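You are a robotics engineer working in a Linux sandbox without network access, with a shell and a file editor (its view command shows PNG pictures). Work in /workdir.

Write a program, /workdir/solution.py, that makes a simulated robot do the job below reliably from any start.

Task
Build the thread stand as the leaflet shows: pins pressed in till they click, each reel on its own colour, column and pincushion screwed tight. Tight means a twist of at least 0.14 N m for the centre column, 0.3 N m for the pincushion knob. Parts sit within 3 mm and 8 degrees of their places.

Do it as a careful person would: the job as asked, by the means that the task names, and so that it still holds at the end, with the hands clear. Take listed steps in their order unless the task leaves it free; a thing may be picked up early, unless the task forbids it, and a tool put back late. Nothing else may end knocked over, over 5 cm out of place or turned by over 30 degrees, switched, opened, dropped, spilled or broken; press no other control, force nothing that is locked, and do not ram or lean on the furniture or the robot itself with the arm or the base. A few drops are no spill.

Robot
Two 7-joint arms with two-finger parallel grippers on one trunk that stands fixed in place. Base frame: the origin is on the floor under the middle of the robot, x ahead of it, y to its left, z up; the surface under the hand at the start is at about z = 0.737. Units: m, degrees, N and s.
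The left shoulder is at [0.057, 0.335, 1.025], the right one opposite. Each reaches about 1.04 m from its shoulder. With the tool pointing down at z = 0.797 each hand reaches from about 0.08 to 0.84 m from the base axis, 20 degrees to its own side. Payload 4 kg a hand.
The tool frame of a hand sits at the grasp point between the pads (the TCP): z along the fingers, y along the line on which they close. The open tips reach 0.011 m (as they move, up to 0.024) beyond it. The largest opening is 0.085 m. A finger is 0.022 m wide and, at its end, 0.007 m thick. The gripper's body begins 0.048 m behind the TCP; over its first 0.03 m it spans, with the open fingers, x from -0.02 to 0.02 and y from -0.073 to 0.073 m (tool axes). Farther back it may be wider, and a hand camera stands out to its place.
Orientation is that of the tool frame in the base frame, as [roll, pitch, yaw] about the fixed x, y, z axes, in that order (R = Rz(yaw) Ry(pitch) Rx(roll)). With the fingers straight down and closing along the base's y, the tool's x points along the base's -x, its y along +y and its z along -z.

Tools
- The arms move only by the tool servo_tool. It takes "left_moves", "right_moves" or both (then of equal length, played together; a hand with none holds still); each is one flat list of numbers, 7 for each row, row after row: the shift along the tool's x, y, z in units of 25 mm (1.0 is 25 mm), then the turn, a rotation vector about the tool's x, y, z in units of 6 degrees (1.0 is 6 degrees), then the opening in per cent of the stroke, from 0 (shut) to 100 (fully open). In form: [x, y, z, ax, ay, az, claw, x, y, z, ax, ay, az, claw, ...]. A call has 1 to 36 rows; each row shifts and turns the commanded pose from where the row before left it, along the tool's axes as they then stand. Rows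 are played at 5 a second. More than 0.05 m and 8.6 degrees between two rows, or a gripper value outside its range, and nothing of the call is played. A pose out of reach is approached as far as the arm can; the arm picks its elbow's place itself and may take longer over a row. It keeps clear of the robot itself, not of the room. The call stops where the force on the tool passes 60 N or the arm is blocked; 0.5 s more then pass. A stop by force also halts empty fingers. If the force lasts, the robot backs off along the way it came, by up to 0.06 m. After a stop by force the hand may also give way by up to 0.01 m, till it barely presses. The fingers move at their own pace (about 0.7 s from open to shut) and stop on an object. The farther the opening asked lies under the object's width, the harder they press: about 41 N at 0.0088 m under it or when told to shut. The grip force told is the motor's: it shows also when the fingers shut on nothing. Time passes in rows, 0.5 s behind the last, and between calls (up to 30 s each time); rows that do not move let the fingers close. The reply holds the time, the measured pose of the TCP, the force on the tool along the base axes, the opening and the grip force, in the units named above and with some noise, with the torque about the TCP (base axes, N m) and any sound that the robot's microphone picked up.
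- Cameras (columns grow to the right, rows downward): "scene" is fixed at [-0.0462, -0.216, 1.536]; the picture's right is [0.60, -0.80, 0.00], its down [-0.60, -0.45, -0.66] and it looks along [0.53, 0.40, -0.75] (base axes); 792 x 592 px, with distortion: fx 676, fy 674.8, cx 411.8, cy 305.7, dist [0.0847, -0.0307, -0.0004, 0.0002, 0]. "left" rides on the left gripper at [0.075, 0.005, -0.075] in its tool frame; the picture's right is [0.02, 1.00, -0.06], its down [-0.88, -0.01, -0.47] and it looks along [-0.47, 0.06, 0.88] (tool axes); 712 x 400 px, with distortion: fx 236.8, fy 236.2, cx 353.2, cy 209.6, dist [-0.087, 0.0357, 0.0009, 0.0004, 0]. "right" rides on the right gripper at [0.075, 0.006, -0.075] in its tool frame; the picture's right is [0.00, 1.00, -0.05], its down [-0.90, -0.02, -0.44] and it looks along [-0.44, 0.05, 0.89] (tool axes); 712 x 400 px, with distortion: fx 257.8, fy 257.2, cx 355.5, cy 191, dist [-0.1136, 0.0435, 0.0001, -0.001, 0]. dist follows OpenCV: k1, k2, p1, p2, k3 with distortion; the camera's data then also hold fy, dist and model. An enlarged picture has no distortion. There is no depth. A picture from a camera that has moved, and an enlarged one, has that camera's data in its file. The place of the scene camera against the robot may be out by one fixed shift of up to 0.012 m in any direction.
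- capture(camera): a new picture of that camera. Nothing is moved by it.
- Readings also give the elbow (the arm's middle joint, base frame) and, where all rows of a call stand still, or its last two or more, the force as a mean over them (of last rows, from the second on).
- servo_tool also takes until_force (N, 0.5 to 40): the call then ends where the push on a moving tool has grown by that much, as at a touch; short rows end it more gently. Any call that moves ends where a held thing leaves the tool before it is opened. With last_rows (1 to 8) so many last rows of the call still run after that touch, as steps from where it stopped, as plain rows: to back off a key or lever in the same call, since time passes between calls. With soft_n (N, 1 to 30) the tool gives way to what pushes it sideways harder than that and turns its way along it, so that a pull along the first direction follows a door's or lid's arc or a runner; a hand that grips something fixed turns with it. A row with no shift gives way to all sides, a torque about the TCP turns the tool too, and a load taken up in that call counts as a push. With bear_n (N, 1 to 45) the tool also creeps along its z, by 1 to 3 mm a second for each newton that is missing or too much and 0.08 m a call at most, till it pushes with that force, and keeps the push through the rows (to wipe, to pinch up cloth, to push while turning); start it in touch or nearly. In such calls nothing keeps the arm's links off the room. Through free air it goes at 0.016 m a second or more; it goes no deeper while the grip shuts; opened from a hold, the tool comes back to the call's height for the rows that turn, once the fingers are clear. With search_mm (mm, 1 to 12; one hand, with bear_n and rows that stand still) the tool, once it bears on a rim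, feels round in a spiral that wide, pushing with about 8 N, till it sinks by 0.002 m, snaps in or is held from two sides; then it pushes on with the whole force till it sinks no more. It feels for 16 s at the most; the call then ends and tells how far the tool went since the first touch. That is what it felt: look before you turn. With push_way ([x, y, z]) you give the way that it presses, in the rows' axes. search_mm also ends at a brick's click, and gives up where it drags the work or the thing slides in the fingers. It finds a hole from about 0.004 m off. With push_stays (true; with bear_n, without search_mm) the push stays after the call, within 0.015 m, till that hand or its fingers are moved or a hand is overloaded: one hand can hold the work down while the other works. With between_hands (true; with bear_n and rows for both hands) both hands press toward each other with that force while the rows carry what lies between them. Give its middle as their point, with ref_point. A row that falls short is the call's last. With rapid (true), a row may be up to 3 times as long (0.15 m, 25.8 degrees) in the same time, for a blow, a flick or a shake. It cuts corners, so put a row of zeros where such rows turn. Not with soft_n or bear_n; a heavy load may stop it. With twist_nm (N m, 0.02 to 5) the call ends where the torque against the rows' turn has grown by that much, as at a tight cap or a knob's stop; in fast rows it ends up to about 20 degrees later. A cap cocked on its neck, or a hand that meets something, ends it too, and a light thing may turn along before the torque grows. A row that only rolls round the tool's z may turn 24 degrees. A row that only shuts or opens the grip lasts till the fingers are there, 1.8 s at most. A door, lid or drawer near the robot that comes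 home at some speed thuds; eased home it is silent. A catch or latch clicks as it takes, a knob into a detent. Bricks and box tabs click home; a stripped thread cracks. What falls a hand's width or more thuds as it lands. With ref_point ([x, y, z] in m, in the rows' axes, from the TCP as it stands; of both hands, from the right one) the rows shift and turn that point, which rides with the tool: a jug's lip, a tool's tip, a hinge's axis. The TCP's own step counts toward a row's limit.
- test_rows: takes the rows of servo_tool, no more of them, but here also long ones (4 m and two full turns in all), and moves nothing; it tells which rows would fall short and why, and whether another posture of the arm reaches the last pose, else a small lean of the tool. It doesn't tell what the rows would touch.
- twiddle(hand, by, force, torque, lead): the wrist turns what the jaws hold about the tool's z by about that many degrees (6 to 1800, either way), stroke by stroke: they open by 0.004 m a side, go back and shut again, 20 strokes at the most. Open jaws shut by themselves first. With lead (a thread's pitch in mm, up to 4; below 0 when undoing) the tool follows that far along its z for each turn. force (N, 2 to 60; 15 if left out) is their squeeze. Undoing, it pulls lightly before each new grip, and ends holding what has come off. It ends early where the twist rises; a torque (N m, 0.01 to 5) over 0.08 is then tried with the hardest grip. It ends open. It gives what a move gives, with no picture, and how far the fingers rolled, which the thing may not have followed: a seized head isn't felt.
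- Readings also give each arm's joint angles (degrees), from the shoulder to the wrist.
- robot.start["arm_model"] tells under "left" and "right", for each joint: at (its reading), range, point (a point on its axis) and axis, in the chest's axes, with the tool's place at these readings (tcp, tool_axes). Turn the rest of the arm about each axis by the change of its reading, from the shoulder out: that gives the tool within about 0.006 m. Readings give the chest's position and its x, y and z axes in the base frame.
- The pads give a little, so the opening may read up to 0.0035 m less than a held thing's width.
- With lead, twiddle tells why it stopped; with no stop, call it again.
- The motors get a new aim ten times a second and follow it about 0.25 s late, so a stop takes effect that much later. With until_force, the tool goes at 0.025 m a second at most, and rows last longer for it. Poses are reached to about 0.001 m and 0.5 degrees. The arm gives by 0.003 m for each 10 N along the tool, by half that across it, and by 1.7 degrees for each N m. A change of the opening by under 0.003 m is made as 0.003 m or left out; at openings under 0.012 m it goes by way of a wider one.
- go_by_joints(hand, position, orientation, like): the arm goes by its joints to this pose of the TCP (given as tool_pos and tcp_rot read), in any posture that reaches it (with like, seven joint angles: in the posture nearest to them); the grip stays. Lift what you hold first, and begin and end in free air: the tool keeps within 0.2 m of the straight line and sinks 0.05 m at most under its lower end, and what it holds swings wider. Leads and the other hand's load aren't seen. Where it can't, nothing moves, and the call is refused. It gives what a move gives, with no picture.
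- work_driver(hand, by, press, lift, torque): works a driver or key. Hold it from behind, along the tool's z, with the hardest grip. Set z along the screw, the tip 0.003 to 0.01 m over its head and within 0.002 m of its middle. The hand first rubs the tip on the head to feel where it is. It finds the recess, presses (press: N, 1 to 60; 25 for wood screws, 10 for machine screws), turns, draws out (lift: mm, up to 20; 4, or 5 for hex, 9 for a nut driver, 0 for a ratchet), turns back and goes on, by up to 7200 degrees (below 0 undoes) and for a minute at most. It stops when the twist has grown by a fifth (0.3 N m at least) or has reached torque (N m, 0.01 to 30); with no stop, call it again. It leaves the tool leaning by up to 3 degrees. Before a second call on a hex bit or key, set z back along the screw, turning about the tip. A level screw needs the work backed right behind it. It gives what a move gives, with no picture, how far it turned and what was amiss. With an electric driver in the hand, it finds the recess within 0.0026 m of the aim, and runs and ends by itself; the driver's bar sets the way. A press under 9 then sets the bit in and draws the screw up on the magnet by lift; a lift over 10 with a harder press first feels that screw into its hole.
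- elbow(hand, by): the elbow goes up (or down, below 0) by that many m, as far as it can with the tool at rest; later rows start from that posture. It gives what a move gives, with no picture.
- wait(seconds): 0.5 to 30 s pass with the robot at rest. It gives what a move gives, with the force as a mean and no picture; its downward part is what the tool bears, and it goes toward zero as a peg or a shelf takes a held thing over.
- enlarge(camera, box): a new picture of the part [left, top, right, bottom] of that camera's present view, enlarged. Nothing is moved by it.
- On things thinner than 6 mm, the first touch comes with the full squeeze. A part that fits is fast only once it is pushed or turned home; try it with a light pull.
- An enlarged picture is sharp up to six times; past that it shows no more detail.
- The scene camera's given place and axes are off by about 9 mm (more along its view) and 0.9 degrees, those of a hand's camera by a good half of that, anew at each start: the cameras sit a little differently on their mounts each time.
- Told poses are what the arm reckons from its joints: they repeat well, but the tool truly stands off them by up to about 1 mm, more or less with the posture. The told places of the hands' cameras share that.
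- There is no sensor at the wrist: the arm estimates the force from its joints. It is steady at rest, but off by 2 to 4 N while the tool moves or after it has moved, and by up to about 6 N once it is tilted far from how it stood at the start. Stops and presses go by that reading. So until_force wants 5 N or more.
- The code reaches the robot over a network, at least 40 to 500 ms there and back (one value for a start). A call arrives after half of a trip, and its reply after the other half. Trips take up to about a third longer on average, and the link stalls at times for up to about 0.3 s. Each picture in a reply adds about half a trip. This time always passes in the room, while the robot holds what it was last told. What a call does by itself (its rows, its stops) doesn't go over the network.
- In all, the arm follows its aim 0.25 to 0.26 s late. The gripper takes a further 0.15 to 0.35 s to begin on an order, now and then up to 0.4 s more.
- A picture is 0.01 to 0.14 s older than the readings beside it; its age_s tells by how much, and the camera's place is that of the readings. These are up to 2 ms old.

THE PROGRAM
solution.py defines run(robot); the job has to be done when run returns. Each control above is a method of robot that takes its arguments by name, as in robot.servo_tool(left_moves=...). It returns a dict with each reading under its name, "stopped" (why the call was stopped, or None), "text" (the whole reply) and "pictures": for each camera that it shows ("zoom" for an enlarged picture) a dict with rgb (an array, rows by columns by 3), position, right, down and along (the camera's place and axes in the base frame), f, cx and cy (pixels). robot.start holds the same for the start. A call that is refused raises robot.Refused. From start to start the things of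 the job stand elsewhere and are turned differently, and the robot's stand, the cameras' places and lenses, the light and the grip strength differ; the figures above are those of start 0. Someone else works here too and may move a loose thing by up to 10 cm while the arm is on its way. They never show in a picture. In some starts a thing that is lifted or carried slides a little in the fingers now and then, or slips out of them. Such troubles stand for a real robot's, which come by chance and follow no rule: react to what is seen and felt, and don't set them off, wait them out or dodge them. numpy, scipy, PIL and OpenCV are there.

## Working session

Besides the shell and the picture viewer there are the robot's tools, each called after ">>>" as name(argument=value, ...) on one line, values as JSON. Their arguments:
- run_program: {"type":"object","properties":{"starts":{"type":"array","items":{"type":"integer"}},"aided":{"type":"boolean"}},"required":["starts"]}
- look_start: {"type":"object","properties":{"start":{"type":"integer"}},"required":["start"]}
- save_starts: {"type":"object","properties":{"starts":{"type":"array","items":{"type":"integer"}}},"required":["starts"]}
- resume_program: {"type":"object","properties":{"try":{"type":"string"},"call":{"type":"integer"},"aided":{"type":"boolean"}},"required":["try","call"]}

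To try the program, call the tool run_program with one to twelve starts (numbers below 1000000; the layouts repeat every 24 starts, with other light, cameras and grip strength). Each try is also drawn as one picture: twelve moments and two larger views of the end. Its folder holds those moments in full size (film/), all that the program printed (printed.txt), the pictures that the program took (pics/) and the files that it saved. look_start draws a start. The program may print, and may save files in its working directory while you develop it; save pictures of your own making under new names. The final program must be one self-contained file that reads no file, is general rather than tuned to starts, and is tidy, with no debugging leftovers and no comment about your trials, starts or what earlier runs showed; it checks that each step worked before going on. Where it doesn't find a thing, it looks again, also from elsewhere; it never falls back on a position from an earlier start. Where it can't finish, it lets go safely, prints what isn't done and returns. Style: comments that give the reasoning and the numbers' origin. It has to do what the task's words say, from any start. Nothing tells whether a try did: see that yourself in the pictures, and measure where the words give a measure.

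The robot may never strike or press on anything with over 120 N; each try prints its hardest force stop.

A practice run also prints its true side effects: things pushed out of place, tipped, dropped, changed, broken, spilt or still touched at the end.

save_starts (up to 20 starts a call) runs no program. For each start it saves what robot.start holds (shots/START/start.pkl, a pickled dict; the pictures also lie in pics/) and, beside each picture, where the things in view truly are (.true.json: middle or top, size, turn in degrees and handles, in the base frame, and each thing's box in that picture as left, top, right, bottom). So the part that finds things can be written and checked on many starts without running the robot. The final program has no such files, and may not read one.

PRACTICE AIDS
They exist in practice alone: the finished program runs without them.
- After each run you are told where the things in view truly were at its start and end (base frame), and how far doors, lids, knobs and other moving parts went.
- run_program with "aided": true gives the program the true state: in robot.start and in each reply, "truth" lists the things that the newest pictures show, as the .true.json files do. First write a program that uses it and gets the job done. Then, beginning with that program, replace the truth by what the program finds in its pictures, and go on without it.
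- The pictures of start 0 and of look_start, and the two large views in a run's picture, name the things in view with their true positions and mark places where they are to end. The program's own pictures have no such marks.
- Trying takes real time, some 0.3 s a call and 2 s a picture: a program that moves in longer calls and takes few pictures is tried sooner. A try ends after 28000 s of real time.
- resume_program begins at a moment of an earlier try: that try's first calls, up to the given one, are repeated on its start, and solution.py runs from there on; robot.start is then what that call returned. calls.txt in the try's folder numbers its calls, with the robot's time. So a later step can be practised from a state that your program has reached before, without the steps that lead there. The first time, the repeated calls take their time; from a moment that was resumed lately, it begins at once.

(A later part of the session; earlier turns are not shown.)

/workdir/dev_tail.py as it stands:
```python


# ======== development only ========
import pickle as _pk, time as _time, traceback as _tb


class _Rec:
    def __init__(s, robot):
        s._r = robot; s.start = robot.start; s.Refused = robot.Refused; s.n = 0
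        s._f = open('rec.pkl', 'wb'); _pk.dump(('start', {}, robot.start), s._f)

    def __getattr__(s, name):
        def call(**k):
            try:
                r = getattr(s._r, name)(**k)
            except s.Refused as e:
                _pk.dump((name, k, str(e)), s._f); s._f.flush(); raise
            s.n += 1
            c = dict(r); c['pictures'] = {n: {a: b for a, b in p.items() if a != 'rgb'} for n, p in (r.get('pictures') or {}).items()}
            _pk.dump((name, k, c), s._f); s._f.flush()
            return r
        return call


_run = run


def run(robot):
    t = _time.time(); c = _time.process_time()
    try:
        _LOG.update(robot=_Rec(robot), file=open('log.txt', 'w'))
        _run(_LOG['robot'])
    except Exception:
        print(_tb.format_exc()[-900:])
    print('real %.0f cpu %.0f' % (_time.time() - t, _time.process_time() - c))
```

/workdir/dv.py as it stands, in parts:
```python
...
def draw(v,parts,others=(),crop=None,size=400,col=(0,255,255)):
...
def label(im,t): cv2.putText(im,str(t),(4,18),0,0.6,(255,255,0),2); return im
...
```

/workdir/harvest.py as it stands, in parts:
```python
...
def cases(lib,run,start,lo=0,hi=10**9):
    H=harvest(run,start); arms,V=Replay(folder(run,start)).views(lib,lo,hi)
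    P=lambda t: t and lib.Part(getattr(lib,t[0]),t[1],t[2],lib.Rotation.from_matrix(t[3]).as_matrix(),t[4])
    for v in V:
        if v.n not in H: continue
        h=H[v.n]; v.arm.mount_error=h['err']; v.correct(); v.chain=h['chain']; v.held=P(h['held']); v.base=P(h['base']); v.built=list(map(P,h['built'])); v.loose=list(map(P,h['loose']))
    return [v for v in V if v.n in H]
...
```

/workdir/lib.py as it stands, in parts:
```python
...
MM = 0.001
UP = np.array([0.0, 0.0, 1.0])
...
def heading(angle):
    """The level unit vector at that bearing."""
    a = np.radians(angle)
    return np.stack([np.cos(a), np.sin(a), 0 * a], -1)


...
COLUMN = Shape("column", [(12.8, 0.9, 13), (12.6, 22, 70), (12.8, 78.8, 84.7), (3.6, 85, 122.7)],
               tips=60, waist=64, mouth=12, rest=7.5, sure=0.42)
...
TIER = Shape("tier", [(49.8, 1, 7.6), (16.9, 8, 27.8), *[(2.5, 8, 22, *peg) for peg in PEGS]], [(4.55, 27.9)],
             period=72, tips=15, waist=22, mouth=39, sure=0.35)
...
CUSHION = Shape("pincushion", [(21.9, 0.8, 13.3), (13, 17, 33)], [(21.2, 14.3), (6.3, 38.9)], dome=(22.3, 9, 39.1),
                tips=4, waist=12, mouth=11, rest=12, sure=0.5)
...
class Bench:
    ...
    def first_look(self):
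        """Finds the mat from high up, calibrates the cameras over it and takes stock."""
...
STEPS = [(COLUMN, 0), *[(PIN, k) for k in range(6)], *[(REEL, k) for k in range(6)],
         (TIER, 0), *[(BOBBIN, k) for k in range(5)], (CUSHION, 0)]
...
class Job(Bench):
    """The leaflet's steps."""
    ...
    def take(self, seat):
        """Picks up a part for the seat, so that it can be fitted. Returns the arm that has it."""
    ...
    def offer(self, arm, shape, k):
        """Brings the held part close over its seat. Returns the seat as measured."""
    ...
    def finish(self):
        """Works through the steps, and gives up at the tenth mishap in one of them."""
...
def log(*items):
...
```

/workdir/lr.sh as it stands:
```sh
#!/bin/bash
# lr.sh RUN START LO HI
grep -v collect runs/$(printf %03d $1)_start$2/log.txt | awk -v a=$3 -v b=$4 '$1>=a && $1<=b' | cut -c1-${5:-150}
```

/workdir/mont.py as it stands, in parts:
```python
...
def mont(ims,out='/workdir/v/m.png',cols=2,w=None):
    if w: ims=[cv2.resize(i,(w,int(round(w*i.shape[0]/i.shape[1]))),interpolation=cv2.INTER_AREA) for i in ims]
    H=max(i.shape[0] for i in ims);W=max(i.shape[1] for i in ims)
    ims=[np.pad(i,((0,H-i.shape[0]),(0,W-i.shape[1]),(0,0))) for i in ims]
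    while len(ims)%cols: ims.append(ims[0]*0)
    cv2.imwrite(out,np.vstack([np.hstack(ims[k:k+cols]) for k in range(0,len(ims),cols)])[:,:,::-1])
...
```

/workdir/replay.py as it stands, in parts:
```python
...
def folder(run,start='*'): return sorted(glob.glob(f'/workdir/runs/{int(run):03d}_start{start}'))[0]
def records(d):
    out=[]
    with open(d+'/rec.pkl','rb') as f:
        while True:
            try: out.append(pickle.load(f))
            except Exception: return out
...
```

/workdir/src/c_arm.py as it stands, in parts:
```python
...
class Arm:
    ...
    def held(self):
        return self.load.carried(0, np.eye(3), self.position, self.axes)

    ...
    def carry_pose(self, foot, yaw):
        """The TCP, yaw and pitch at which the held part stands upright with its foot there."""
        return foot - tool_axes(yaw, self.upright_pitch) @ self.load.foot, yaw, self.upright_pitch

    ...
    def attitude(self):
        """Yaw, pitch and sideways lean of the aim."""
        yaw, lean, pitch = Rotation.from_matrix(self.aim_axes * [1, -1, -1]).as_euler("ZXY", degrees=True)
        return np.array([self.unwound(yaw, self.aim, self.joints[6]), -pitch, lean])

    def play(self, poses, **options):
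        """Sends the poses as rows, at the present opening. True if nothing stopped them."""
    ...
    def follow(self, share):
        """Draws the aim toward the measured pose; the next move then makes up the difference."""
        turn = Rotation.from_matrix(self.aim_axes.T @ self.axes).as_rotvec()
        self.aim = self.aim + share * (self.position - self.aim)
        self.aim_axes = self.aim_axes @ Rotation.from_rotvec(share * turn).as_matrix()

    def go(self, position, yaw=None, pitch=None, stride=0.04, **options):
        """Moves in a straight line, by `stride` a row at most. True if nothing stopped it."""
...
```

```bash
cd /workdir && for d in runs/02[6-9]_* runs/030_*; do [ -f $d/log.txt ] || continue; awk -v d=$d '/STEP/{p=($0 ~ /column/)} p && /down/{print d, $0}' $d/log.txt; done | cut -c1-100; cat resume.py; grep -n "rest=" src_v020/e_parts.py runs/01[2-9]_start*/solution.py | grep -i "mouth=11" | cut -c1-150
```

```text
runs/026_start11 91   down (0.3 0.2 4.9) stopped in row 10 (r 
runs/026_start15 93   down (-0.4 -0.1 2.1)  
runs/026_start22 116   down (0.1 0.1 3.3) stopped in row 10 (l 
runs/026_start5 117   down (-0.0 -0.3 5.7) stopped in row 9 (le 
runs/027_start1 91   down (-0.2 -0.2 3.7) stopped in row 9 (ri 
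runs/027_start15 170   down (-0.0 0.1 3.2)  
runs/027_start2 176   down (0.2 -0.1 3.8) stopped in row 9 (le 
runs/027_start22 91   down (-0.3 -0.5 3.9) stopped in row 9 (le 
runs/028_start0 85   down (-0.2 0.4 3.7) stopped in row 10 (l 
runs/028_start10 90   down (-0.3 -0.2 4.0) stopped in row 10 (r 
runs/028_start12 91   down (-0.7 -0.1 5.1) stopped in row 9 (ri 
runs/028_start14 89   down (-0.4 0.3 4.2) stopped in row 9 (ri 
runs/028_start4 89   down (0.5 -0.4 3.5) stopped in row 9 (ri 
runs/028_start7 90   down (0.1 0.2 5.5) stopped in row 8 (ri 
runs/028_start9 90   down (-0.0 0.4 5.0) stopped in row 9 (ri 
runs/030_start10 113   down (-0.5 -0.1 2.7) stopped in row 10 (r 
runs/030_start16 108   down (-0.2 0.0 5.0) stopped in row 9 (le 
runs/030_start17 112   down (0.0 0.2 5.5) stopped in row 10 (r 
runs/030_start18 116   down (-0.4 -0.2 3.4)  
runs/030_start19 118   down (0.4 0.6 5.2) stopped in row 10 (r 
runs/030_start20 114   down (-0.2 -0.4 4.2) stopped in row 10 (r 
runs/030_start21 109   down (-0.3 -0.2 5.2) stopped in row 9 (ri 
runs/030_start23 116   down (0.2 0.3 4.7) stopped in row 10 (r 
runs/030_start4 114   down (0.1 -0.4 4.3) stopped in row 9 (ri 
runs/030_start6 144   down (-0.5 0.5 4.5) stopped in row 9 (le 
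"""python3 resume.py RUN START CALL [exp.py]: solution.py = src + job state at that call + go(job)"""
import sys,gc,io,os,pickle,base64,zlib,types,subprocess,numpy as np
from replay import *
def state(run,start,n):
    d=folder(run,start); f=f'{d}/state{n}.bin'
    if not os.path.exists(f):
        m=types.ModuleType('old'); exec(compile(open(d+'/solution.py').read(),'old','exec'),m.__dict__)
        R=Replay(d); R.R=R.R[:n+1]; m._LOG['file']=io.StringIO()
        try: m._run(R)
        except (Diverged,Exception) as e:
            print('replay ended:',repr(e)); job=[o for o in gc.get_objects() if type(o) is m.Job][0]
        class P(pickle.Pickler):
            def persistent_id(s,o):
                if o is R: return 'robot'
                if type(o) is m.Shape: return [k for k,v in m.__dict__.items() if v is o][0]
                if isinstance(o,type) and o.__module__=='old': return o.__name__
        for a in job.arms: a.lens=dict(a.lens,rgb=a.lens['rgb']*0)
        b=io.BytesIO(); P(b,4).dump(job); open(f,'wb').write(zlib.compress(b.getvalue()))
    return open(f,'rb').read()
def load(lib,robot,blob):
    class U(pickle.Unpickler):
        def persistent_load(s,k): return robot if k=='robot' else getattr(lib,k)
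    return U(io.BytesIO(zlib.decompress(blob))).load()
if __name__=='__main__':
    blob=state(*map(int,sys.argv[1:4]))
    src=open(sys.argv[4]).read() if len(sys.argv)>4 else 'def go(job):\n    job.finish()\n'
    src+=f'''

def run(robot):
    import pickle,io,zlib,base64
    class U(pickle.Unpickler):
        def persistent_load(s,k): return robot if k=='robot' else globals()[k]
    job=U(io.BytesIO(zlib.decompress(base64.b64decode({base64.b64encode(blob)!r})))).load()
    r=robot.wait(seconds=0.5)
    for a in job.arms: a.read(r); a.follow(1.0)
    go(job)
'''
    open('/tmp/exp.py','w').write(src); subprocess.run(['python3','build.py','/tmp/exp.py'])
src_v020/e_parts.py:58:                tips=4, waist=12, mouth=11, rest=12, sure=0.5)
runs/018_start1/solution.py:452:                tips=4, waist=13, mouth=11, rest=12, sure=0.5)
runs/018_start13/solution.py:452:                tips=4, waist=13, mouth=11, rest=12, sure=0.5)
runs/018_start3/solution.py:452:                tips=4, waist=13, mouth=11, rest=12, sure=0.5)
runs/018_start8/solution.py:452:                tips=4, waist=13, mouth=11, rest=12, sure=0.5)
runs/019_start13/solution.py:459:                tips=4, waist=12, mouth=11, rest=12, sure=0.5)
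runs/019_start15/solution.py:459:                tips=4, waist=12, mouth=11, rest=12, sure=0.5)
runs/019_start22/solution.py:459:                tips=4, waist=12, mouth=11, rest=12, sure=0.5)
runs/019_start8/solution.py:459:                tips=4, waist=12, mouth=11, rest=12, sure=0.5)
```

```bash
cd /workdir && cat > t17.py <<'E'
from dv import *
from harvest import cases
ims=[]
for lo,hi in ((943,955),(1033,1046),(1105,1117)):
  for v in cases(lib,30,20,lo,hi):
    c=[p for p in v.loose if p.shape is CUSHION]
    ims.append(label(draw(v,c),v.n))
    print(v.n,[t for t in v.truth if 'cushion' in t['name']])
mont(ims,cols=3,w=560)
E
OMP_NUM_THREADS=1 python3 t17.py; ./lr.sh 30 20 1190 1700 150 | grep -v -E "base base|sight|seated|square|STEP|RECOVER"
```

```text
948 []
951 []
954 []
1039 []
1042 []
1045 []
1108 []
1112 []
1116 []
1208 inspect pincushion (455.5 286.5 756.7) s0.986 tilt41.9 0.427 (-0.2 -0.6 -3.2) [0.376 0.432 0.472]
1208 pick left -8.73 -104 41.9 0
1216   gap 0.000705 (0.8 -0.1 1.0) 
1218   load SLID (-0.5 -0.0 -0.0) [0.203 0.524] (-16.6 0.3 12.4) -26.1
1233 inspect pincushion (455.7 288.0 755.1) s0.991 tilt33.2 0.474 (0.2 1.5 -1.6) [0.444 0.476 0.503]
1233 pick left -11.2 -101 33.2 0
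1239   gap 0.000486 (0.5 0.2 0.6) 
1241   load (0.3 0.4 -0.0) [0.294 0.417] (-18.4 0.1 24.9) -12.2
1246   load SLID (0.2 0.2 -0.0) [0.293 0.442] (-8.2 0.3 -0.6) -20.9
1247   stud (-0.3 -0.2 0.0)
1250 TROUBLE the pincushion met something over its seat
1251 aside (324.4 -20.8 767.5) 330 21.5
1254   load (0.6 0.3 -0.0) [0.309 0.393] (-3.2 0.0 0.2) -8.73
1349 inspect pincushion (313.9 -13.8 751.9) s0.989 tilt16.3 0.544 (-2.3 -0.1 -1.1) [0.574 0.544 0.513]
1349 pick left -12.3 -15.8 16.3 0
1356   gap 0.000565 (0.1 -0.4 0.2) 
1358   load (0.6 0.2 -0.0) [0.262 0.391] (-5.9 0.0 20.3) 0.232
1362   load (-0.1 0.5 -0.0) [0.276 0.362] (-3.1 -0.1 1.8) 0.896
1363   stud (-0.3 -0.2 0.0)
1366 TROUBLE the pincushion met something over its seat
1367 aside (506.8 -50.0 766.3) 330 -0.0804
1370   load SLID (-0.3 0.3 0.0) [0.281 0.46] (-4.8 0.3 -2.5) -22.8
1461 inspect pincushion (506.1 -60.3 753.3) s0.989 tilt28.8 0.484 (0.0 1.8 -1.7) [0.526 0.42 0.507]
1461 pick right -5.18 82.9 12 40.8
1467   gap -0.000106 (-0.3 -0.4 -0.2) 
1468 aside (506.3 -61.3 765.3) 90 40.7
1472   load (0.6 0.8 0.0) [0.343 0.465] (-8.4 0.5 6.8) -3.13
1488 inspect pincushion (504.4 -37.1 745.2) s0.988 tilt2.3 0.354 (-2.2 12.9 5.5) [0.318 0.433 0.311]
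1488 TROUBLE the pincushion is not where it was
1581 inspect pincushion (505.4 -33.5 749.3) s0.997 tilt0.0 0.513 (-1.2 -1.4 1.2) [0.663 0.471 0.402]
1581 pick right -12.9 60 0 0
1587   gap 0.000923 (0.2 -0.5 0.5) 
1589   load (0.5 0.1 -0.0) [0.46 0.451] (-0.1 0.1 1.2) -0.133
1592   load (-0.3 0.5 -0.0) [0.331 0.424] (1.1 0.4 2.0) 15.2
1593   stud (-0.6 0.2 0.0)
1597   down (0.3 0.2 20.0) stopped in row 5 (ri 
1598   feel (-1.1 3.8 19.9)  
1602   load (0.4 0.1 -0.0) [0.327 0.413] (1.1 -0.1 3.1) 14.9
1603   stud (-0.3 -0.2 0.0)
1607   down (0.2 -0.3 19.9) stopped in row 4 (ri 
1608   feel (-2.2 3.3 19.7)  
1612   load (0.5 0.0 -0.0) [0.329 0.423] (2.0 0.0 2.2) 15.5
1613   stud (-0.5 0.0 0.0)
1616 TROUBLE the pincushion met something over its seat
1619 aside (505.9 -51.0 766.6) 60 -0.00113
1622   load (-0.2 0.1 0.0) [0.457 0.456] (-0.0 0.0 -0.2) 0.115
```

View /workdir/v/m.png

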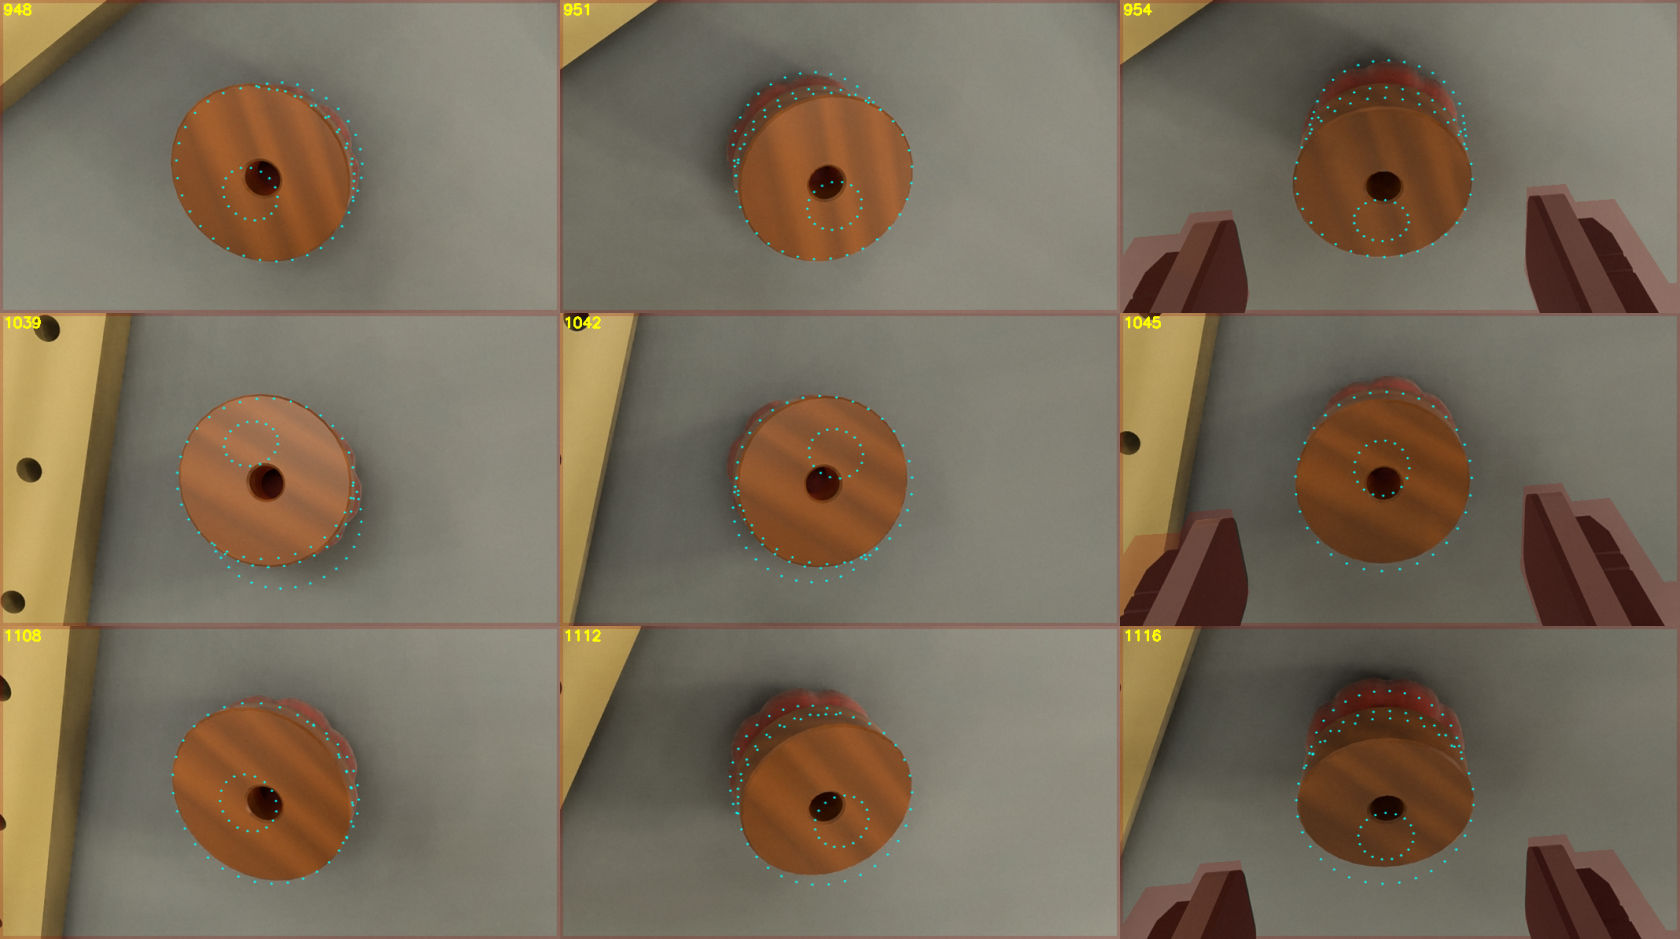

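```bash
cd /workdir && cat build.py; cat > e21.py <<'E'

def run(robot):
    job = Job(robot)
    job.first_look()
    STEPS[:] = [(COLUMN, 0), (TIER, 0)]
    job.finish()
    arm = job.take(job.seat(CUSHION, 0))
    def where():
        r = robot.enlarge(camera=arm.side, box=[0, 0, 712, 400])
        return [(t['centre'], t['yaw']) for t in r['truth'] if 'base' in t['name']]
    def land(seat, off, yaw):
        for over in (0.019, 0.015):
            arm.go(*arm.carry_pose(seat.foot + off + over * UP, yaw), stride=0.005, until_force=9)
        arm.go(*arm.carry_pose(seat.foot + off, yaw), stride=0.002, until_force=6)
        return arm.held.foot - seat.foot
    def rise(seat):
        ok = arm.go(arm.aim + (seat.foot[2] + 0.024 - arm.held.foot[2]) * UP, stride=0.003, until_force=7)
        if not ok:
            log("  rise stopped", arm.held.foot - seat.foot, list(arm.force))
            arm.go(arm.aim + (seat.foot[2] + 0.024 - arm.held.foot[2]) * UP, stride=0.003, until_force=9)
    seat = job.offer(arm, CUSHION, 0); yaw = arm.attitude()[0]
    log("base", where())
    for r, a in [(2.2, 0), (1.5, 0), (2.2, 180), (1.5, 180), (2.2, 90), (1.5, 90), (2.2, 270), (1.5, 270), (0.8, 0), (0.8, 90), (0.8, 180), (0.8, 270), (0, 0)]:
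        at = land(seat, r * MM * heading(a), yaw)
        arm.play([(arm.aim, arm.aim_axes)] * 6, bear_n=8); f = arm.force; arm.follow(1.0)
        log("probe", r, a, at, arm.held.foot - seat.foot, list(f), arm.heard)
        rise(seat)
    log("base", where())
    for r, a in [(0, 0), (1.5, 45), (2.2, 200), (0.7, 100), (3, 300), (1.5, 135), (0, 0)]:
        seat = job.offer(arm, CUSHION, 0); yaw = arm.attitude()[0]
        at = land(seat, r * MM * heading(a), yaw)
        arm.play([(arm.aim, arm.aim_axes)] * 3, bear_n=8, search_mm=3); arm.follow(1.0)
        log("search", r, a, at, arm.held.foot - seat.foot, list(arm.force), arm.stopped[29:200], arm.heard)
        rise(seat)
        log("base", where())
E
python3 build.py e21.py
```

```text
import sys,glob
src=''.join(open(f).read() for f in sorted(glob.glob('/workdir/src/*.py'))).rstrip()+'\n'
open('/workdir/lib.py','w').write(src)
if len(sys.argv)>1:
    if sys.argv[1]!='final':
        if sys.argv[1]!='dev': src+='\n\n'+open(sys.argv[1]).read()
        src+=open('/workdir/dev_tail.py').read()
    open('/workdir/solution.py','w').write(src)
```

>>> run_program(starts=[20,3,8,13], aided=true)

```text
start 20: the program ran to its end; ended at 693 s after 324 calls; force stops 0; side effects: stand cushion is still touched; picture: runs/031_start20/film.png
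truly, at the start (base frame, m): thread stand base middle [0.444, 0.102, 0.757], turned -93.0 degrees; red cotton reel middle [0.36, 0.268, 0.761], turned -34.0 degrees; orange cotton reel middle [0.315, 0.098, 0.761], turned 99.0 degrees; yellow cotton reel middle [0.297, 0.502, 0.761], turned -96.0 degrees; green cotton reel middle [0.275, 0.222, 0.761], turned 60.0 degrees; blue cotton reel middle [0.418, 0.354, 0.761], turned 112.0 degrees; purple cotton reel middle [0.416, 0.524, 0.761], turned 128.0 degrees; wound bobbin middle [0.272, 0.112, 0.745], turned 169.0 degrees; wound bobbin middle [0.476, -0.085, 0.745], turned -81.0 degrees; wound bobbin middle [0.392, -0.391, 0.736], turned 135.0 degrees; wound bobbin middle [0.271, -0.189, 0.745], turned -116.0 degrees; wound bobbin middle [0.246, 0.003, 0.736], turned 21.0 degrees; bobbin tier middle [0.543, -0.254, 0.753], turned 3.0 degrees; spool pin middle [0.531, 0.273, 0.77], turned -134.0 degrees; spool pin middle [0.506, 0.328, 0.77], turned 133.0 degrees; spool pin middle [0.509, 0.347, 0.77], turned 144.0 degrees
truly, at the end (base frame, m): thread stand base middle [0.435, 0.09, 0.793], turned -98.0 degrees; red cotton reel middle [0.36, 0.268, 0.761], turned -34.0 degrees; orange cotton reel middle [0.315, 0.098, 0.761], turned 99.0 degrees; yellow cotton reel middle [0.297, 0.502, 0.761], turned -96.0 degrees; green cotton reel middle [0.275, 0.222, 0.761], turned 60.0 degrees; blue cotton reel middle [0.419, 0.354, 0.761], turned 112.0 degrees; purple cotton reel middle [0.416, 0.524, 0.761], turned 128.0 degrees; wound bobbin middle [0.272, 0.112, 0.745], turned 169.0 degrees; wound bobbin middle [0.476, -0.085, 0.745], turned -81.0 degrees; wound bobbin middle [0.392, -0.391, 0.736], turned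 135.0 degrees; wound bobbin middle [0.271, -0.189, 0.745], turned -116.0 degrees; wound bobbin middle [0.246, 0.003, 0.736], turned 21.0 degrees; bobbin tier middle [0.435, 0.09, 0.897], turned -27.0 degrees; spool pin middle [0.531, 0.273, 0.77], turned -134.0 degrees; spool pin middle [0.506, 0.328, 0.77], turned 133.0 degrees; spool pin middle [0.509, 0.347, 0.77], turned 144.0 degrees
Traceback (most recent call last):
  File "solution.py", line 1648, in run
    _run(_LOG['robot'])
    ~~~~^^^^^^^^^^^^^^^
  File "solution.py", line 1611, in run
    seat = job.offer(arm, CUSHION, 0); yaw = arm.attitude()[0]
  File "solution.py", line 1331, in offer
    views = self.sight_stand(arm, shape, arm.held)
  File "solution.py", line 1294, in sight_stand
    self.remeasure(bearer, views, *newcomer)
    ~~~~~~~~~~~~~~^^^^^^^^^^^^^^^^^^^^^^^^^^
  File "solution.py", line 941, in remeasure
    raise Failure(f"the {bearer.name} is not where it was")
<run_path>.Failure: the tier is not where it was

real 1391 cpu 39

start 3: the program ran to its end; ended at 672 s after 340 calls; force stops 0; side effects: stand cushion is still touched; picture: runs/031_start3/film.png
truly, at the start (base frame, m): thread stand base middle [0.462, 0.291, 0.758], turned -80.0 degrees; red cotton reel middle [0.48, 0.448, 0.762], turned -153.0 degrees; orange cotton reel middle [0.341, 0.58, 0.762], turned -140.0 degrees; yellow cotton reel middle [0.341, 0.65, 0.762], turned 10.0 degrees; green cotton reel middle [0.305, 0.675, 0.762], turned -137.0 degrees; blue cotton reel middle [0.379, 0.415, 0.762], turned -61.0 degrees; purple cotton reel middle [0.265, 0.48, 0.762], turned -49.0 degrees; wound bobbin middle [0.407, 0.005, 0.746], turned 171.0 degrees; wound bobbin middle [0.391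, 0.109, 0.746], turned -56.0 degrees; wound bobbin middle [0.27, 0.24, 0.746], turned 70.0 degrees; wound bobbin middle [0.299, 0.381, 0.746], turned 18.0 degrees; wound bobbin middle [0.353, -0.061, 0.746], turned 166.0 degrees; bobbin tier middle [0.543, -0.069, 0.754], turned 162.0 degrees; spool pin middle [0.518, 0.474, 0.77], turned 93.0 degrees; spool pin middle [0.494, 0.52, 0.77], turned 6.0 degrees; spool pin middle [0.51, 0.552, 0.77], turned -158.0 degrees
truly, at the end (base frame, m): thread stand base middle [0.446, 0.294, 0.791], turned -84.0 degrees; red cotton reel middle [0.48, 0.448, 0.762], turned -153.0 degrees; orange cotton reel middle [0.342, 0.58, 0.762], turned -140.0 degrees; yellow cotton reel middle [0.341, 0.651, 0.762], turned 10.0 degrees; green cotton reel middle [0.305, 0.675, 0.762], turned -137.0 degrees; blue cotton reel middle [0.379, 0.415, 0.762], turned -61.0 degrees; purple cotton reel middle [0.265, 0.48, 0.762], turned -49.0 degrees; wound bobbin middle [0.408, 0.005, 0.746], turned 171.0 degrees; wound bobbin middle [0.391, 0.109, 0.746], turned -56.0 degrees; wound bobbin middle [0.27, 0.24, 0.746], turned 70.0 degrees; wound bobbin middle [0.3, 0.381, 0.746], turned 18.0 degrees; wound bobbin middle [0.353, -0.061, 0.746], turned 166.0 degrees; bobbin tier middle [0.446, 0.293, 0.893], turned 131.0 degrees; spool pin middle [0.519, 0.474, 0.77], turned 93.0 degrees; spool pin middle [0.494, 0.52, 0.77], turned 6.0 degrees; spool pin middle [0.51, 0.552, 0.77], turned -158.0 degrees
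Traceback (most recent call last):
  File "solution.py", line 1648, in run
    _run(_LOG['robot'])
    ~~~~^^^^^^^^^^^^^^^
  File "solution.py", line 1611, in run
    seat = job.offer(arm, CUSHION, 0); yaw = arm.attitude()[0]
  File "solution.py", line 1331, in offer
    views = self.sight_stand(arm, shape, arm.held)
  File "solution.py", line 1294, in sight_stand
    self.remeasure(bearer, views, *newcomer)
    ~~~~~~~~~~~~~~^^^^^^^^^^^^^^^^^^^^^^^^^^
  File "solution.py", line 941, in remeasure
    raise Failure(f"the {bearer.name} is not where it was")
<run_path>.Failure: the tier is not where it was

real 1303 cpu 37

start 8: the program ran to its end; ended at 526 s after 269 calls; force stops 0; side effects: stand cushion is still touched; picture: runs/031_start8/film.png
truly, at the start (base frame, m): thread stand base middle [0.59, 0.058, 0.767], turned -111.0 degrees; red cotton reel middle [0.385, 0.186, 0.762], turned -145.0 degrees; orange cotton reel middle [0.459, 0.24, 0.771], turned 40.0 degrees; yellow cotton reel middle [0.654, 0.568, 0.762], turned 98.0 degrees; green cotton reel middle [0.511, 0.294, 0.771], turned 67.0 degrees; blue cotton reel middle [0.611, 0.356, 0.771], turned -75.0 degrees; purple cotton reel middle [0.418, 0.333, 0.762], turned 49.0 degrees; wound bobbin middle [0.418, 0.014, 0.755], turned -169.0 degrees; wound bobbin middle [0.343, -0.251, 0.755], turned 65.0 degrees; wound bobbin middle [0.385, 0.056, 0.755], turned -78.0 degrees; wound bobbin middle [0.343, -0.285, 0.755], turned -113.0 degrees; wound bobbin middle [0.473, -0.011, 0.755], turned 98.0 degrees; bobbin tier middle [0.523, -0.275, 0.763], turned -29.0 degrees; spool pin middle [0.698, 0.24, 0.779], turned -38.0 degrees; spool pin middle [0.681, 0.268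, 0.779], turned 61.0 degrees; spool pin middle [0.718, 0.313, 0.779], turned 29.0 degrees
truly, at the end (base frame, m): thread stand base middle [0.575, 0.046, 0.797], turned -105.0 degrees; red cotton reel middle [0.385, 0.186, 0.762], turned -145.0 degrees; orange cotton reel middle [0.459, 0.241, 0.771], turned 40.0 degrees; yellow cotton reel middle [0.654, 0.568, 0.762], turned 98.0 degrees; green cotton reel middle [0.511, 0.295, 0.771], turned 67.0 degrees; blue cotton reel middle [0.611, 0.356, 0.771], turned -75.0 degrees; purple cotton reel middle [0.418, 0.333, 0.762], turned 49.0 degrees; wound bobbin middle [0.419, 0.014, 0.755], turned -169.0 degrees; wound bobbin middle [0.386, 0.057, 0.755], turned -78.0 degrees; wound bobbin middle [0.473, -0.01, 0.755], turned 98.0 degrees; bobbin tier middle [0.575, 0.047, 0.897], turned -35.0 degrees; spool pin middle [0.698, 0.24, 0.779], turned -38.0 degrees; spool pin middle [0.681, 0.268, 0.779], turned 61.0 degrees; spool pin middle [0.718, 0.313, 0.779], turned 29.0 degrees; spool pin middle [0.714, 0.364, 0.779], turned 44.0 degrees; spool pin middle [0.759, 0.367, 0.779], turned -158.0 degrees
Traceback (most recent call last):
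  File "solution.py", line 1648, in run
    _run(_LOG['robot'])
    ~~~~^^^^^^^^^^^^^^^
  File "solution.py", line 1611, in run
    seat = job.offer(arm, CUSHION, 0); yaw = arm.attitude()[0]
  File "solution.py", line 1331, in offer
    views = self.sight_stand(arm, shape, arm.held)
  File "solution.py", line 1294, in sight_stand
    self.remeasure(bearer, views, *newcomer)
    ~~~~~~~~~~~~~~^^^^^^^^^^^^^^^^^^^^^^^^^^
  File "solution.py", line 941, in remeasure
    raise Failure(f"the {bearer.name} is not where it was")
<run_path>.Failure: the tier is not where it was

real 1003 cpu 37

start 13: the program ran to its end; ended at 463 s after 217 calls; force stops 0; side effects: none; picture: runs/031_start13/film.png
truly, at the start (base frame, m): thread stand base middle [0.525, 0.182, 0.767], turned -124.0 degrees; red cotton reel middle [0.396, 0.428, 0.771], turned 120.0 degrees; orange cotton reel middle [0.508, 0.413, 0.771], turned -148.0 degrees; yellow cotton reel middle [0.39, 0.275, 0.771], turned 173.0 degrees; green cotton reel middle [0.573, 0.614, 0.762], turned 34.0 degrees; blue cotton reel middle [0.591, 0.541, 0.771], turned -83.0 degrees; purple cotton reel middle [0.511, 0.552, 0.771], turned -19.0 degrees; wound bobbin middle [0.347, -0.246, 0.755], turned 151.0 degrees; wound bobbin middle [0.397, -0.079, 0.755], turned 176.0 degrees; wound bobbin middle [0.448, 0.028, 0.755], turned 107.0 degrees; wound bobbin middle [0.343, 0.166, 0.755], turned 93.0 degrees; wound bobbin middle [0.342, 0.114, 0.755], turned -159.0 degrees; bobbin tier middle [0.577, -0.188, 0.763], turned 6.0 degrees; spool pin middle [0.632, 0.269, 0.78], turned -90.0 degrees; spool pin middle [0.642, 0.336, 0.78], turned 137.0 degrees; spool pin middle [0.625, 0.382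, 0.78], turned -85.0 degrees
truly, at the end (base frame, m): thread stand base middle [0.525, 0.182, 0.767], turned -125.0 degrees; red cotton reel middle [0.396, 0.428, 0.771], turned 120.0 degrees; orange cotton reel middle [0.508, 0.413, 0.771], turned -148.0 degrees; yellow cotton reel middle [0.39, 0.275, 0.771], turned 173.0 degrees; green cotton reel middle [0.573, 0.614, 0.762], turned 34.0 degrees; blue cotton reel middle [0.591, 0.541, 0.771], turned -83.0 degrees; purple cotton reel middle [0.512, 0.552, 0.771], turned -19.0 degrees; wound bobbin middle [0.347, -0.246, 0.755], turned 151.0 degrees; wound bobbin middle [0.397, -0.079, 0.755], turned 176.0 degrees; wound bobbin middle [0.448, 0.028, 0.755], turned 107.0 degrees; wound bobbin middle [0.343, 0.166, 0.755], turned 93.0 degrees; wound bobbin middle [0.342, 0.114, 0.755], turned -159.0 degrees; bobbin tier middle [0.526, 0.182, 0.869], turned 18.0 degrees; spool pin middle [0.632, 0.269, 0.78], turned -90.0 degrees; spool pin middle [0.642, 0.336, 0.78], turned 137.0 degrees; spool pin middle [0.625, 0.382, 0.78], turned -85.0 degrees
Traceback (most recent call last):
  File "solution.py", line 1648, in run
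    _run(_LOG['robot'])
    ~~~~^^^^^^^^^^^^^^^
  File "solution.py", line 1588, in run
    arm = job.take(job.seat(CUSHION, 0))
  File "solution.py", line 1181, in take
    part = self.inspect(part, grip)
  File "solution.py", line 1166, in inspect
    raise Failure(f"the {part.name} is not where it was")
<run_path>.Failure: the pincushion is not where it was

real 733 cpu 37
```

```bash
cd /workdir && for s in 20 3 8; do echo == $s; awk '/inspect pincushion/{p=1} p' runs/031_start$s/log.txt | cut -c1-220; done; tail -2 runs/031_start13/log.txt
```

```text
== 20
187 inspect pincushion (302.8 -223.9 739.7) s0.991 tilt0.0 0.716 (0.2 0.2 0.6) [0.768 0.729 0.65]
187 pick right -13.2 100 0 0
194   gap 0.000512 (-0.0 0.1 0.9) 
196   load (-0.1 0.2 -0.0) [0.622 0.626] (-0.1 0.2 -0.4) -0.544
201   load (-0.4 0.3 0.0) [0.583 0.585] (-0.2 0.4 -0.5) -0.657
202   sight (0.3 0.5 0.0) 0.209 0.591
202   stud (-0.2 -0.5 0.0)
206 base [[[0.445 0.102 0.757] -100]]
210 probe 2.2 0 (2.2 0.2 9.7) (2.3 0.4 9.7) [-1 -0.9 7.8] 
215 probe 1.5 0 (1.6 -0.1 9.7) (1.9 0.3 9.7) [-1.6 -1.7 7.1] 
220 probe 2.2 180 (-0.4 -0.5 6.7) (-0.5 -0.4 6.7) [2.6 -2.2 8.2] 
221   rise stopped (-0.9 -0.7 6.7) [3.3 0 1.6]
226 probe 1.5 180 (-1.9 0.5 9.7) (-1.6 0.8 9.7) [-2.2 -1.4 6.6] 
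231 probe 2.2 90 (0.3 1.7 9.5) (0.4 2.0 9.5) [-1.2 -0.7 7.4] 
236 probe 1.5 90 (0.1 1.3 9.6) (0.3 1.7 9.6) [-2.2 -1.5 7.4] 
241 probe 2.2 270 (0.3 -2.6 9.7) (0.6 -2.2 9.7) [-3.4 -0.5 7.8] 
246 probe 1.5 270 (-0.0 -0.3 6.9) (0.0 -0.3 6.9) [-3.3 0.1 8.9] 
247   rise stopped (-0.0 -0.6 6.9) [-1.2 0 2]
252 probe 0.8 0 (0.5 -0.4 6.7) (0.6 -0.3 6.6) [-2.8 -2.3 7.2] 
253   rise stopped (1.9 -0.2 9.4) [0.2 0.2 3.9]
258 probe 0.8 90 (0.4 -0.4 6.5) (0.4 -0.3 6.5) [-2.4 -4.4 9] 
259   rise stopped (-0.2 -0.2 7.0) [-0.7 -0.6 0.7]
264 probe 0.8 180 (-0.2 -0.8 6.6) (-0.2 -0.6 6.5) [0 -3 7.3] 
265   rise stopped (-0.8 1.1 9.2) [-1.2 1.3 5.8]
270 probe 0.8 270 (-0.2 -1.3 6.2) (-0.2 -1.1 6.2) [-0.6 -0.5 7.2] 
271   rise stopped (-0.3 -1.2 6.2) [0.7 -0.9 0.6]
276 probe 0 0 (-0.2 -0.6 7.8) (0.1 -0.5 6.2) [-2.7 -3 7.1] 
277   rise stopped (-0.1 0.8 8.9) [0 1.9 1.5]
279 base [[[0.445 0.102 0.757] -100]]
282   load (-0.9 -0.2 -0.0) [0.579 0.584] (-0.2 -0.1 -1.6) -1.01
283   sight (-0.4 -0.2 0.0) 0.0491 0.601
283   stud (0.2 -0.6 0.0)
290 search 0 0 (-0.4 -0.3 7.7) (-0.3 -0.7 6.0) [-2 0.6 -0.5] : it sank and bears again, or is held from two sides; the commanded pose is now the measured one 
292 base [[[0.445 0.102 0.757] -100]]
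295   load (-0.4 -0.1 0.0) [0.583 0.589] (-0.1 -0.1 -0.6) -0.54
296   sight (-0.3 -1.0 0.0) -0.18 0.595
296   stud (0.6 0.4 0.0)
303 search 1.5 45 (1.1 1.2 8.8) (0.0 -0.1 5.9) [-2.2 -0.6 2.5] : it sank and bears again, or is held from two sides; the commanded pose is now the measured one 
304   rise stopped (0.0 -0.2 5.9) [-0.2 0.6 0.5]
306 base [[[0.445 0.102 0.757] -100]]
309   load (-0.7 -0.4 0.0) [0.58 0.59] (-0.2 -0.4 -1.4) -1.08
310   sight (-1.2 -5.2 0.0) -0.648 0.601
310   stud (0.8 0.8 0.0)
317 search 2.2 200 (-0.8 -0.4 5.9) (-0.6 -0.5 5.9) [-3.2 -9.5 10.9]  
318   rise stopped (-0.7 -0.6 5.9) [-1.1 -1.8 1.8]
320 base [[[0.444 0.097 0.757] -100]]
323   load (-0.7 0.6 -0.0) [0.557 0.564] (-0.0 0.6 -1.4) -0.531
324   sight (-11.8 -13.4 0.0) -15.6 0.149
== 3
174 inspect pincushion (403.1 -171.6 740.3) s0.975 tilt0.0 0.713 (-0.1 0.4 1.2) [0.687 0.716 0.741]
174 pick right -6.24 60 0 0
180   gap 0.000515 (-0.1 -0.2 -0.1) 
181 aside (489.0 -54.8 766.2) 60 -3.96e-07
185   load (0.4 -0.0 0.0) [0.698 0.695] (0.1 -0.0 0.4) -0.0226
205 inspect pincushion (490.3 -55.0 739.7) s0.979 tilt0.0 0.736 (0.9 -0.2 -0.1) [0.71 0.727 0.767]
205 pick left -12.8 350 0 0
211   gap 0.000315 (-0.4 -0.1 0.2) 
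213   load (0.0 0.3 -0.0) [0.698 0.7] (-0.1 0.3 0.1) -0.36
216   load (0.0 0.0 -0.0) [0.632 0.636] (-0.0 0.0 -0.2) -0.511
217   sight (0.2 0.5 0.0) 0.185 0.648
217   stud (-0.2 -0.6 0.0)
221 base [[[0.462 0.292 0.758] -82]]
225 probe 2.2 0 (2.6 -0.1 9.6) (2.7 -0.0 9.6) [-1.9 -0.6 7.3] 
230 probe 1.5 0 (1.0 -0.2 9.2) (0.6 -0.1 8.0) [-3.7 2 7.5] 
231   rise stopped (1.1 -0.2 8.0) [-1.1 0.4 -0.4]
236 probe 2.2 180 (-1.6 0.0 9.5) (-1.3 -0.1 9.5) [-2.4 0.9 6.9] 
241 probe 1.5 180 (-1.3 -0.0 9.5) (-1.0 -0.0 9.4) [-2.2 0 8.2] 
246 probe 2.2 90 (-0.2 2.3 9.6) (0.3 2.2 9.5) [-2.8 0.4 8] 
251 probe 1.5 90 (0.3 0.6 8.2) (0.4 0.8 8.2) [-1.9 -2.6 6.7] 
252   rise stopped (0.1 1.2 8.0) [-0.9 0.2 -0.5]
257 probe 2.2 270 (0.3 -2.0 9.6) (0.6 -2.0 9.6) [-3 0.6 8.9] 
262 probe 1.5 270 (0.4 -1.9 9.8) (0.7 -2.0 9.8) [-2 0.8 6.5] 
267 probe 0.8 0 (0.8 0.8 8.2) (0.9 0.9 8.2) [-2.9 1.3 8.4] 
268   rise stopped (0.8 0.9 8.2) [-0.6 -0.1 -0.5]
273 probe 0.8 90 (0.4 0.4 8.2) (0.4 0.5 8.2) [-0.5 0.2 7.7] 
274   rise stopped (-0.0 0.5 8.2) [0.1 -0.4 0.1]
279 probe 0.8 180 (-0.3 -0.2 8.4) (-0.2 -0.2 8.3) [-1.7 0.4 7] 
280   rise stopped (-0.3 -0.2 8.3) [0.2 0.6 -1.3]
285 probe 0.8 270 (-0.4 -0.4 8.2) (-0.2 -0.4 8.2) [-1.6 1 6.2] 
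286   rise stopped (-0.1 -0.5 8.6) [0.8 0.2 0.7]
291 probe 0 0 (-0.1 -0.2 8.2) (0.0 -0.3 8.1) [-2.8 0.8 7.9] 
292   rise stopped (-0.1 -0.1 8.2) [-0.6 -0.8 -0.5]
294 base [[[0.461 0.292 0.758] -82]]
297   load (-1.1 -0.1 -0.0) [0.652 0.646] (-0.6 -0.2 -2.0) -2.54
298   sight (-7.5 0.5 0.0) -1.97 0.64
298   stud (1.0 -0.4 0.0)
305 search 0 0 (-0.3 -0.3 8.4) (-8.8 2.8 8.2) [-6.8 -7.7 9.2]  
306   rise stopped (-8.1 4.0 8.2) [0.1 3.6 1]
308 base [[[0.448 0.297 0.758] -83]]
311   load (-0.9 -0.1 -0.0) [0.631 0.629] (-0.7 -0.3 -2.0) -3.05
312   sight (-7.9 4.0 0.0) -2.68 0.626
312   stud (-0.3 0.5 0.0)
319 search 1.5 45 (1.4 0.4 8.4) (0.6 -1.2 8.2) [-3.5 -3.4 1.2]  it sank and bears again, or is held from two sides; the commanded pose is now the measured one 
320   rise stopped (0.8 0.1 8.1) [-0.4 -0.8 -0.5]
322 base [[[0.447 0.297 0.758] -84]]
325   load (-1.1 -0.1 -0.0) [0.608 0.643] (-2.2 -0.3 -2.2) -5.17
326   sight (-0.3 0.5 0.0) -3.01 0.629
326   stud (0.2 -0.3 0.0)
333 search 2.2 200 (-1.5 -0.7 9.5) (-0.5 -1.2 7.5) [-1.4 0.3 1.4]  it sank and bears again, or is held from two sides; the commanded pose is now the measured one 
334   rise stopped (-0.6 -1.1 7.5) [-2 0.3 -1.3]
336 base [[[0.446 0.296 0.758] -84]]
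339   load SLID (-2.0 -0.1 -0.0) [0.644 0.638] (-1.6 -0.1 -2.3) -2.72
340   sight (-8.4 -1.9 0.0) 15.3 0.175
== 8
177 inspect pincushion (401.4 -116.3 749.3) s0.944 tilt0.0 0.727 (0.4 0.8 0.6) [0.694 0.731 0.754]
177 pick right -13.2 40 0 0
183   gap 0.000852 (0.1 0.5 0.1) 
185   load (0.1 -0.3 -0.0) [0.709 0.717] (0.0 -0.4 -0.2) -0.604
188   load (-0.1 -0.2 0.0) [0.695 0.702] (-0.0 -0.2 -0.2) -0.315
189   sight (0.4 0.1 0.0) 0.628 0.594
189   stud (0.0 0.1 0.0)
193 base [[[0.59 0.058 0.767] -111]]
197 probe 2.2 0 (2.3 0.2 9.0) (2.4 0.4 9.0) [-2.1 -1.2 7.3] 
202 probe 1.5 0 (1.2 0.4 9.0) (1.3 0.6 8.9) [-2.9 -0.7 7.6] 
207 probe 2.2 180 (-1.8 0.2 9.4) (-1.4 0.6 9.3) [-2 -1.2 7.5] 
212 probe 1.5 180 (-1.5 -0.0 9.7) (-1.1 0.2 9.6) [-0.8 -1.4 7.2] 
217 probe 2.2 90 (-0.2 2.3 9.6) (0.6 2.5 9.3) [-1.6 -1.5 7.6] 
222 probe 1.5 90 (0.1 0.4 8.1) (0.1 0.5 8.1) [-0.7 -1.9 7.4] 
223   rise stopped (-0.1 0.6 8.6) [0.4 -2.7 -0.3]
228 probe 2.2 270 (-0.2 -2.0 10.0) (0.1 -1.8 9.9) [-1.5 -2.5 7.7] 
233 probe 1.5 270 (-0.1 0.2 9.4) (0.0 0.2 9.3) [-0.3 2.4 8.1] 
238 probe 0.8 0 (-0.9 -0.1 9.8) (-0.7 -0.1 9.8) [-3.7 -3.3 7.4] 
239   rise stopped (-0.6 -0.1 9.9) [-4 -1 0.4]
244 probe 0.8 90 (-0.4 0.1 9.9) (-0.2 0.2 9.9) [-3.9 -2.8 8] 
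245   rise stopped (0.3 0.6 11.0) [-0.8 0.8 0.3]
250 probe 0.8 180 (-0.4 -0.0 10.0) (-0.3 0.1 10.0) [-0.4 -1.6 7.4] 
251   rise stopped (-0.9 -0.5 10.0) [-0.9 -1.5 -2]
256 probe 0.8 270 (-0.7 -1.2 10.0) (-0.5 -1.1 10.0) [-3.1 -2.2 7.6] 
257   rise stopped (-0.8 -1.3 10.0) [-0.9 -0.6 -1.4]
262 probe 0 0 (1.4 -2.5 10.1) (1.6 -2.4 10.0) [-5.9 -3.7 7.6] 
263   rise stopped (1.6 -2.3 10.1) [-2.8 -1.1 -1.7]
265 base [[[0.592 0.055 0.767] -106]]
268   load (1.1 -0.5 -0.0) [0.615 0.696] (-0.2 -0.2 1.7) -0.496
269   sight (14.7 -14.3 0.0) -12.1 0.128
204   seated (0.7 0.0 0.0) -1.2 0.593
217 inspect pincushion (392.4 -186.3 750.4) s0.968 tilt0.0 0.234 (-0.7 0.0 0.8) [0.701 0.0181 -0.0139]
```

```bash
cd /workdir && cat > t17.py <<'E'
from replay import *
for run,s,ns in ((31,20,(290,303,317)),(31,3,(305,319,333)),(30,20,(1598,1608))):
    R=records(folder(run,s))
    for i in ns:
        r=R[i][2]
        print(run,s,i,round(r['time']-R[i-1][2]['time'],1),[l for l in r['text'].split('\n') if not l.startswith(('left','right_','chest','time','right joints'))], [k for k in r if not k.startswith(('left','right','chest'))])
E
python3 t17.py | cut -c1-700
```

```text
31 20 290 7.2 ['the right tool went since the first touch: [0.0001, -0.0005, 0.0]', 'stopped in row 3 (right hand): it sank and bears again, or is held from two sides; the commanded pose is now the measured one'] ['stopped', 'text', 'time', 'the right tool went since the first touch', 'stopped in row 3 (right hand)', 'truth', 'pictures']
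31 20 303 8.2 ['the right tool went since the first touch: [-0.0014, -0.0019, -0.0028]', 'stopped in row 3 (right hand): it sank and bears again, or is held from two sides; the commanded pose is now the measured one'] ['stopped', 'text', 'time', 'the right tool went since the first touch', 'stopped in row 3 (right hand)', 'truth', 'pictures']
31 20 317 17.3 ['the right tool went since the first touch: [0.0003, -0.0001, 0.0]'] ['stopped', 'text', 'time', 'the right tool went since the first touch', 'truth', 'pictures']
31 3 305 8.8 ['the left tool went since the first touch: [-0.0085, 0.0029, 0.0001]'] ['stopped', 'text', 'time', 'the left tool went since the first touch', 'truth', 'pictures']
31 3 319 7.4 ['the left tool went since the first touch: [-0.0009, -0.0016, 0.0]', 'stopped in row 3 (left hand): it sank and bears again, or is held from two sides; the commanded pose is now the measured one'] ['stopped', 'text', 'time', 'the left tool went since the first touch', 'stopped in row 3 (left hand)', 'truth', 'pictures']
31 3 333 8.9 ['the left tool went since the first touch: [0.0012, -0.0002, -0.002]', 'stopped in row 3 (left hand): it sank and bears again, or is held from two sides; the commanded pose is now the measured one'] ['stopped', 'text', 'time', 'the left tool went since the first touch', 'stopped in row 3 (left hand)', 'truth', 'pictures']
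30 20 1598 17.3 ['the right tool went since the first touch: [-0.0013, 0.0037, 0.0]'] ['stopped', 'text', 'time', 'the right tool went since the first touch', 'truth', 'pictures']
30 20 1608 17.3 ['the right tool went since the first touch: [-0.0022, 0.0038, 0.0]'] ['stopped', 'text', 'time', 'the right tool went since the first touch', 'truth', 'pictures']
```

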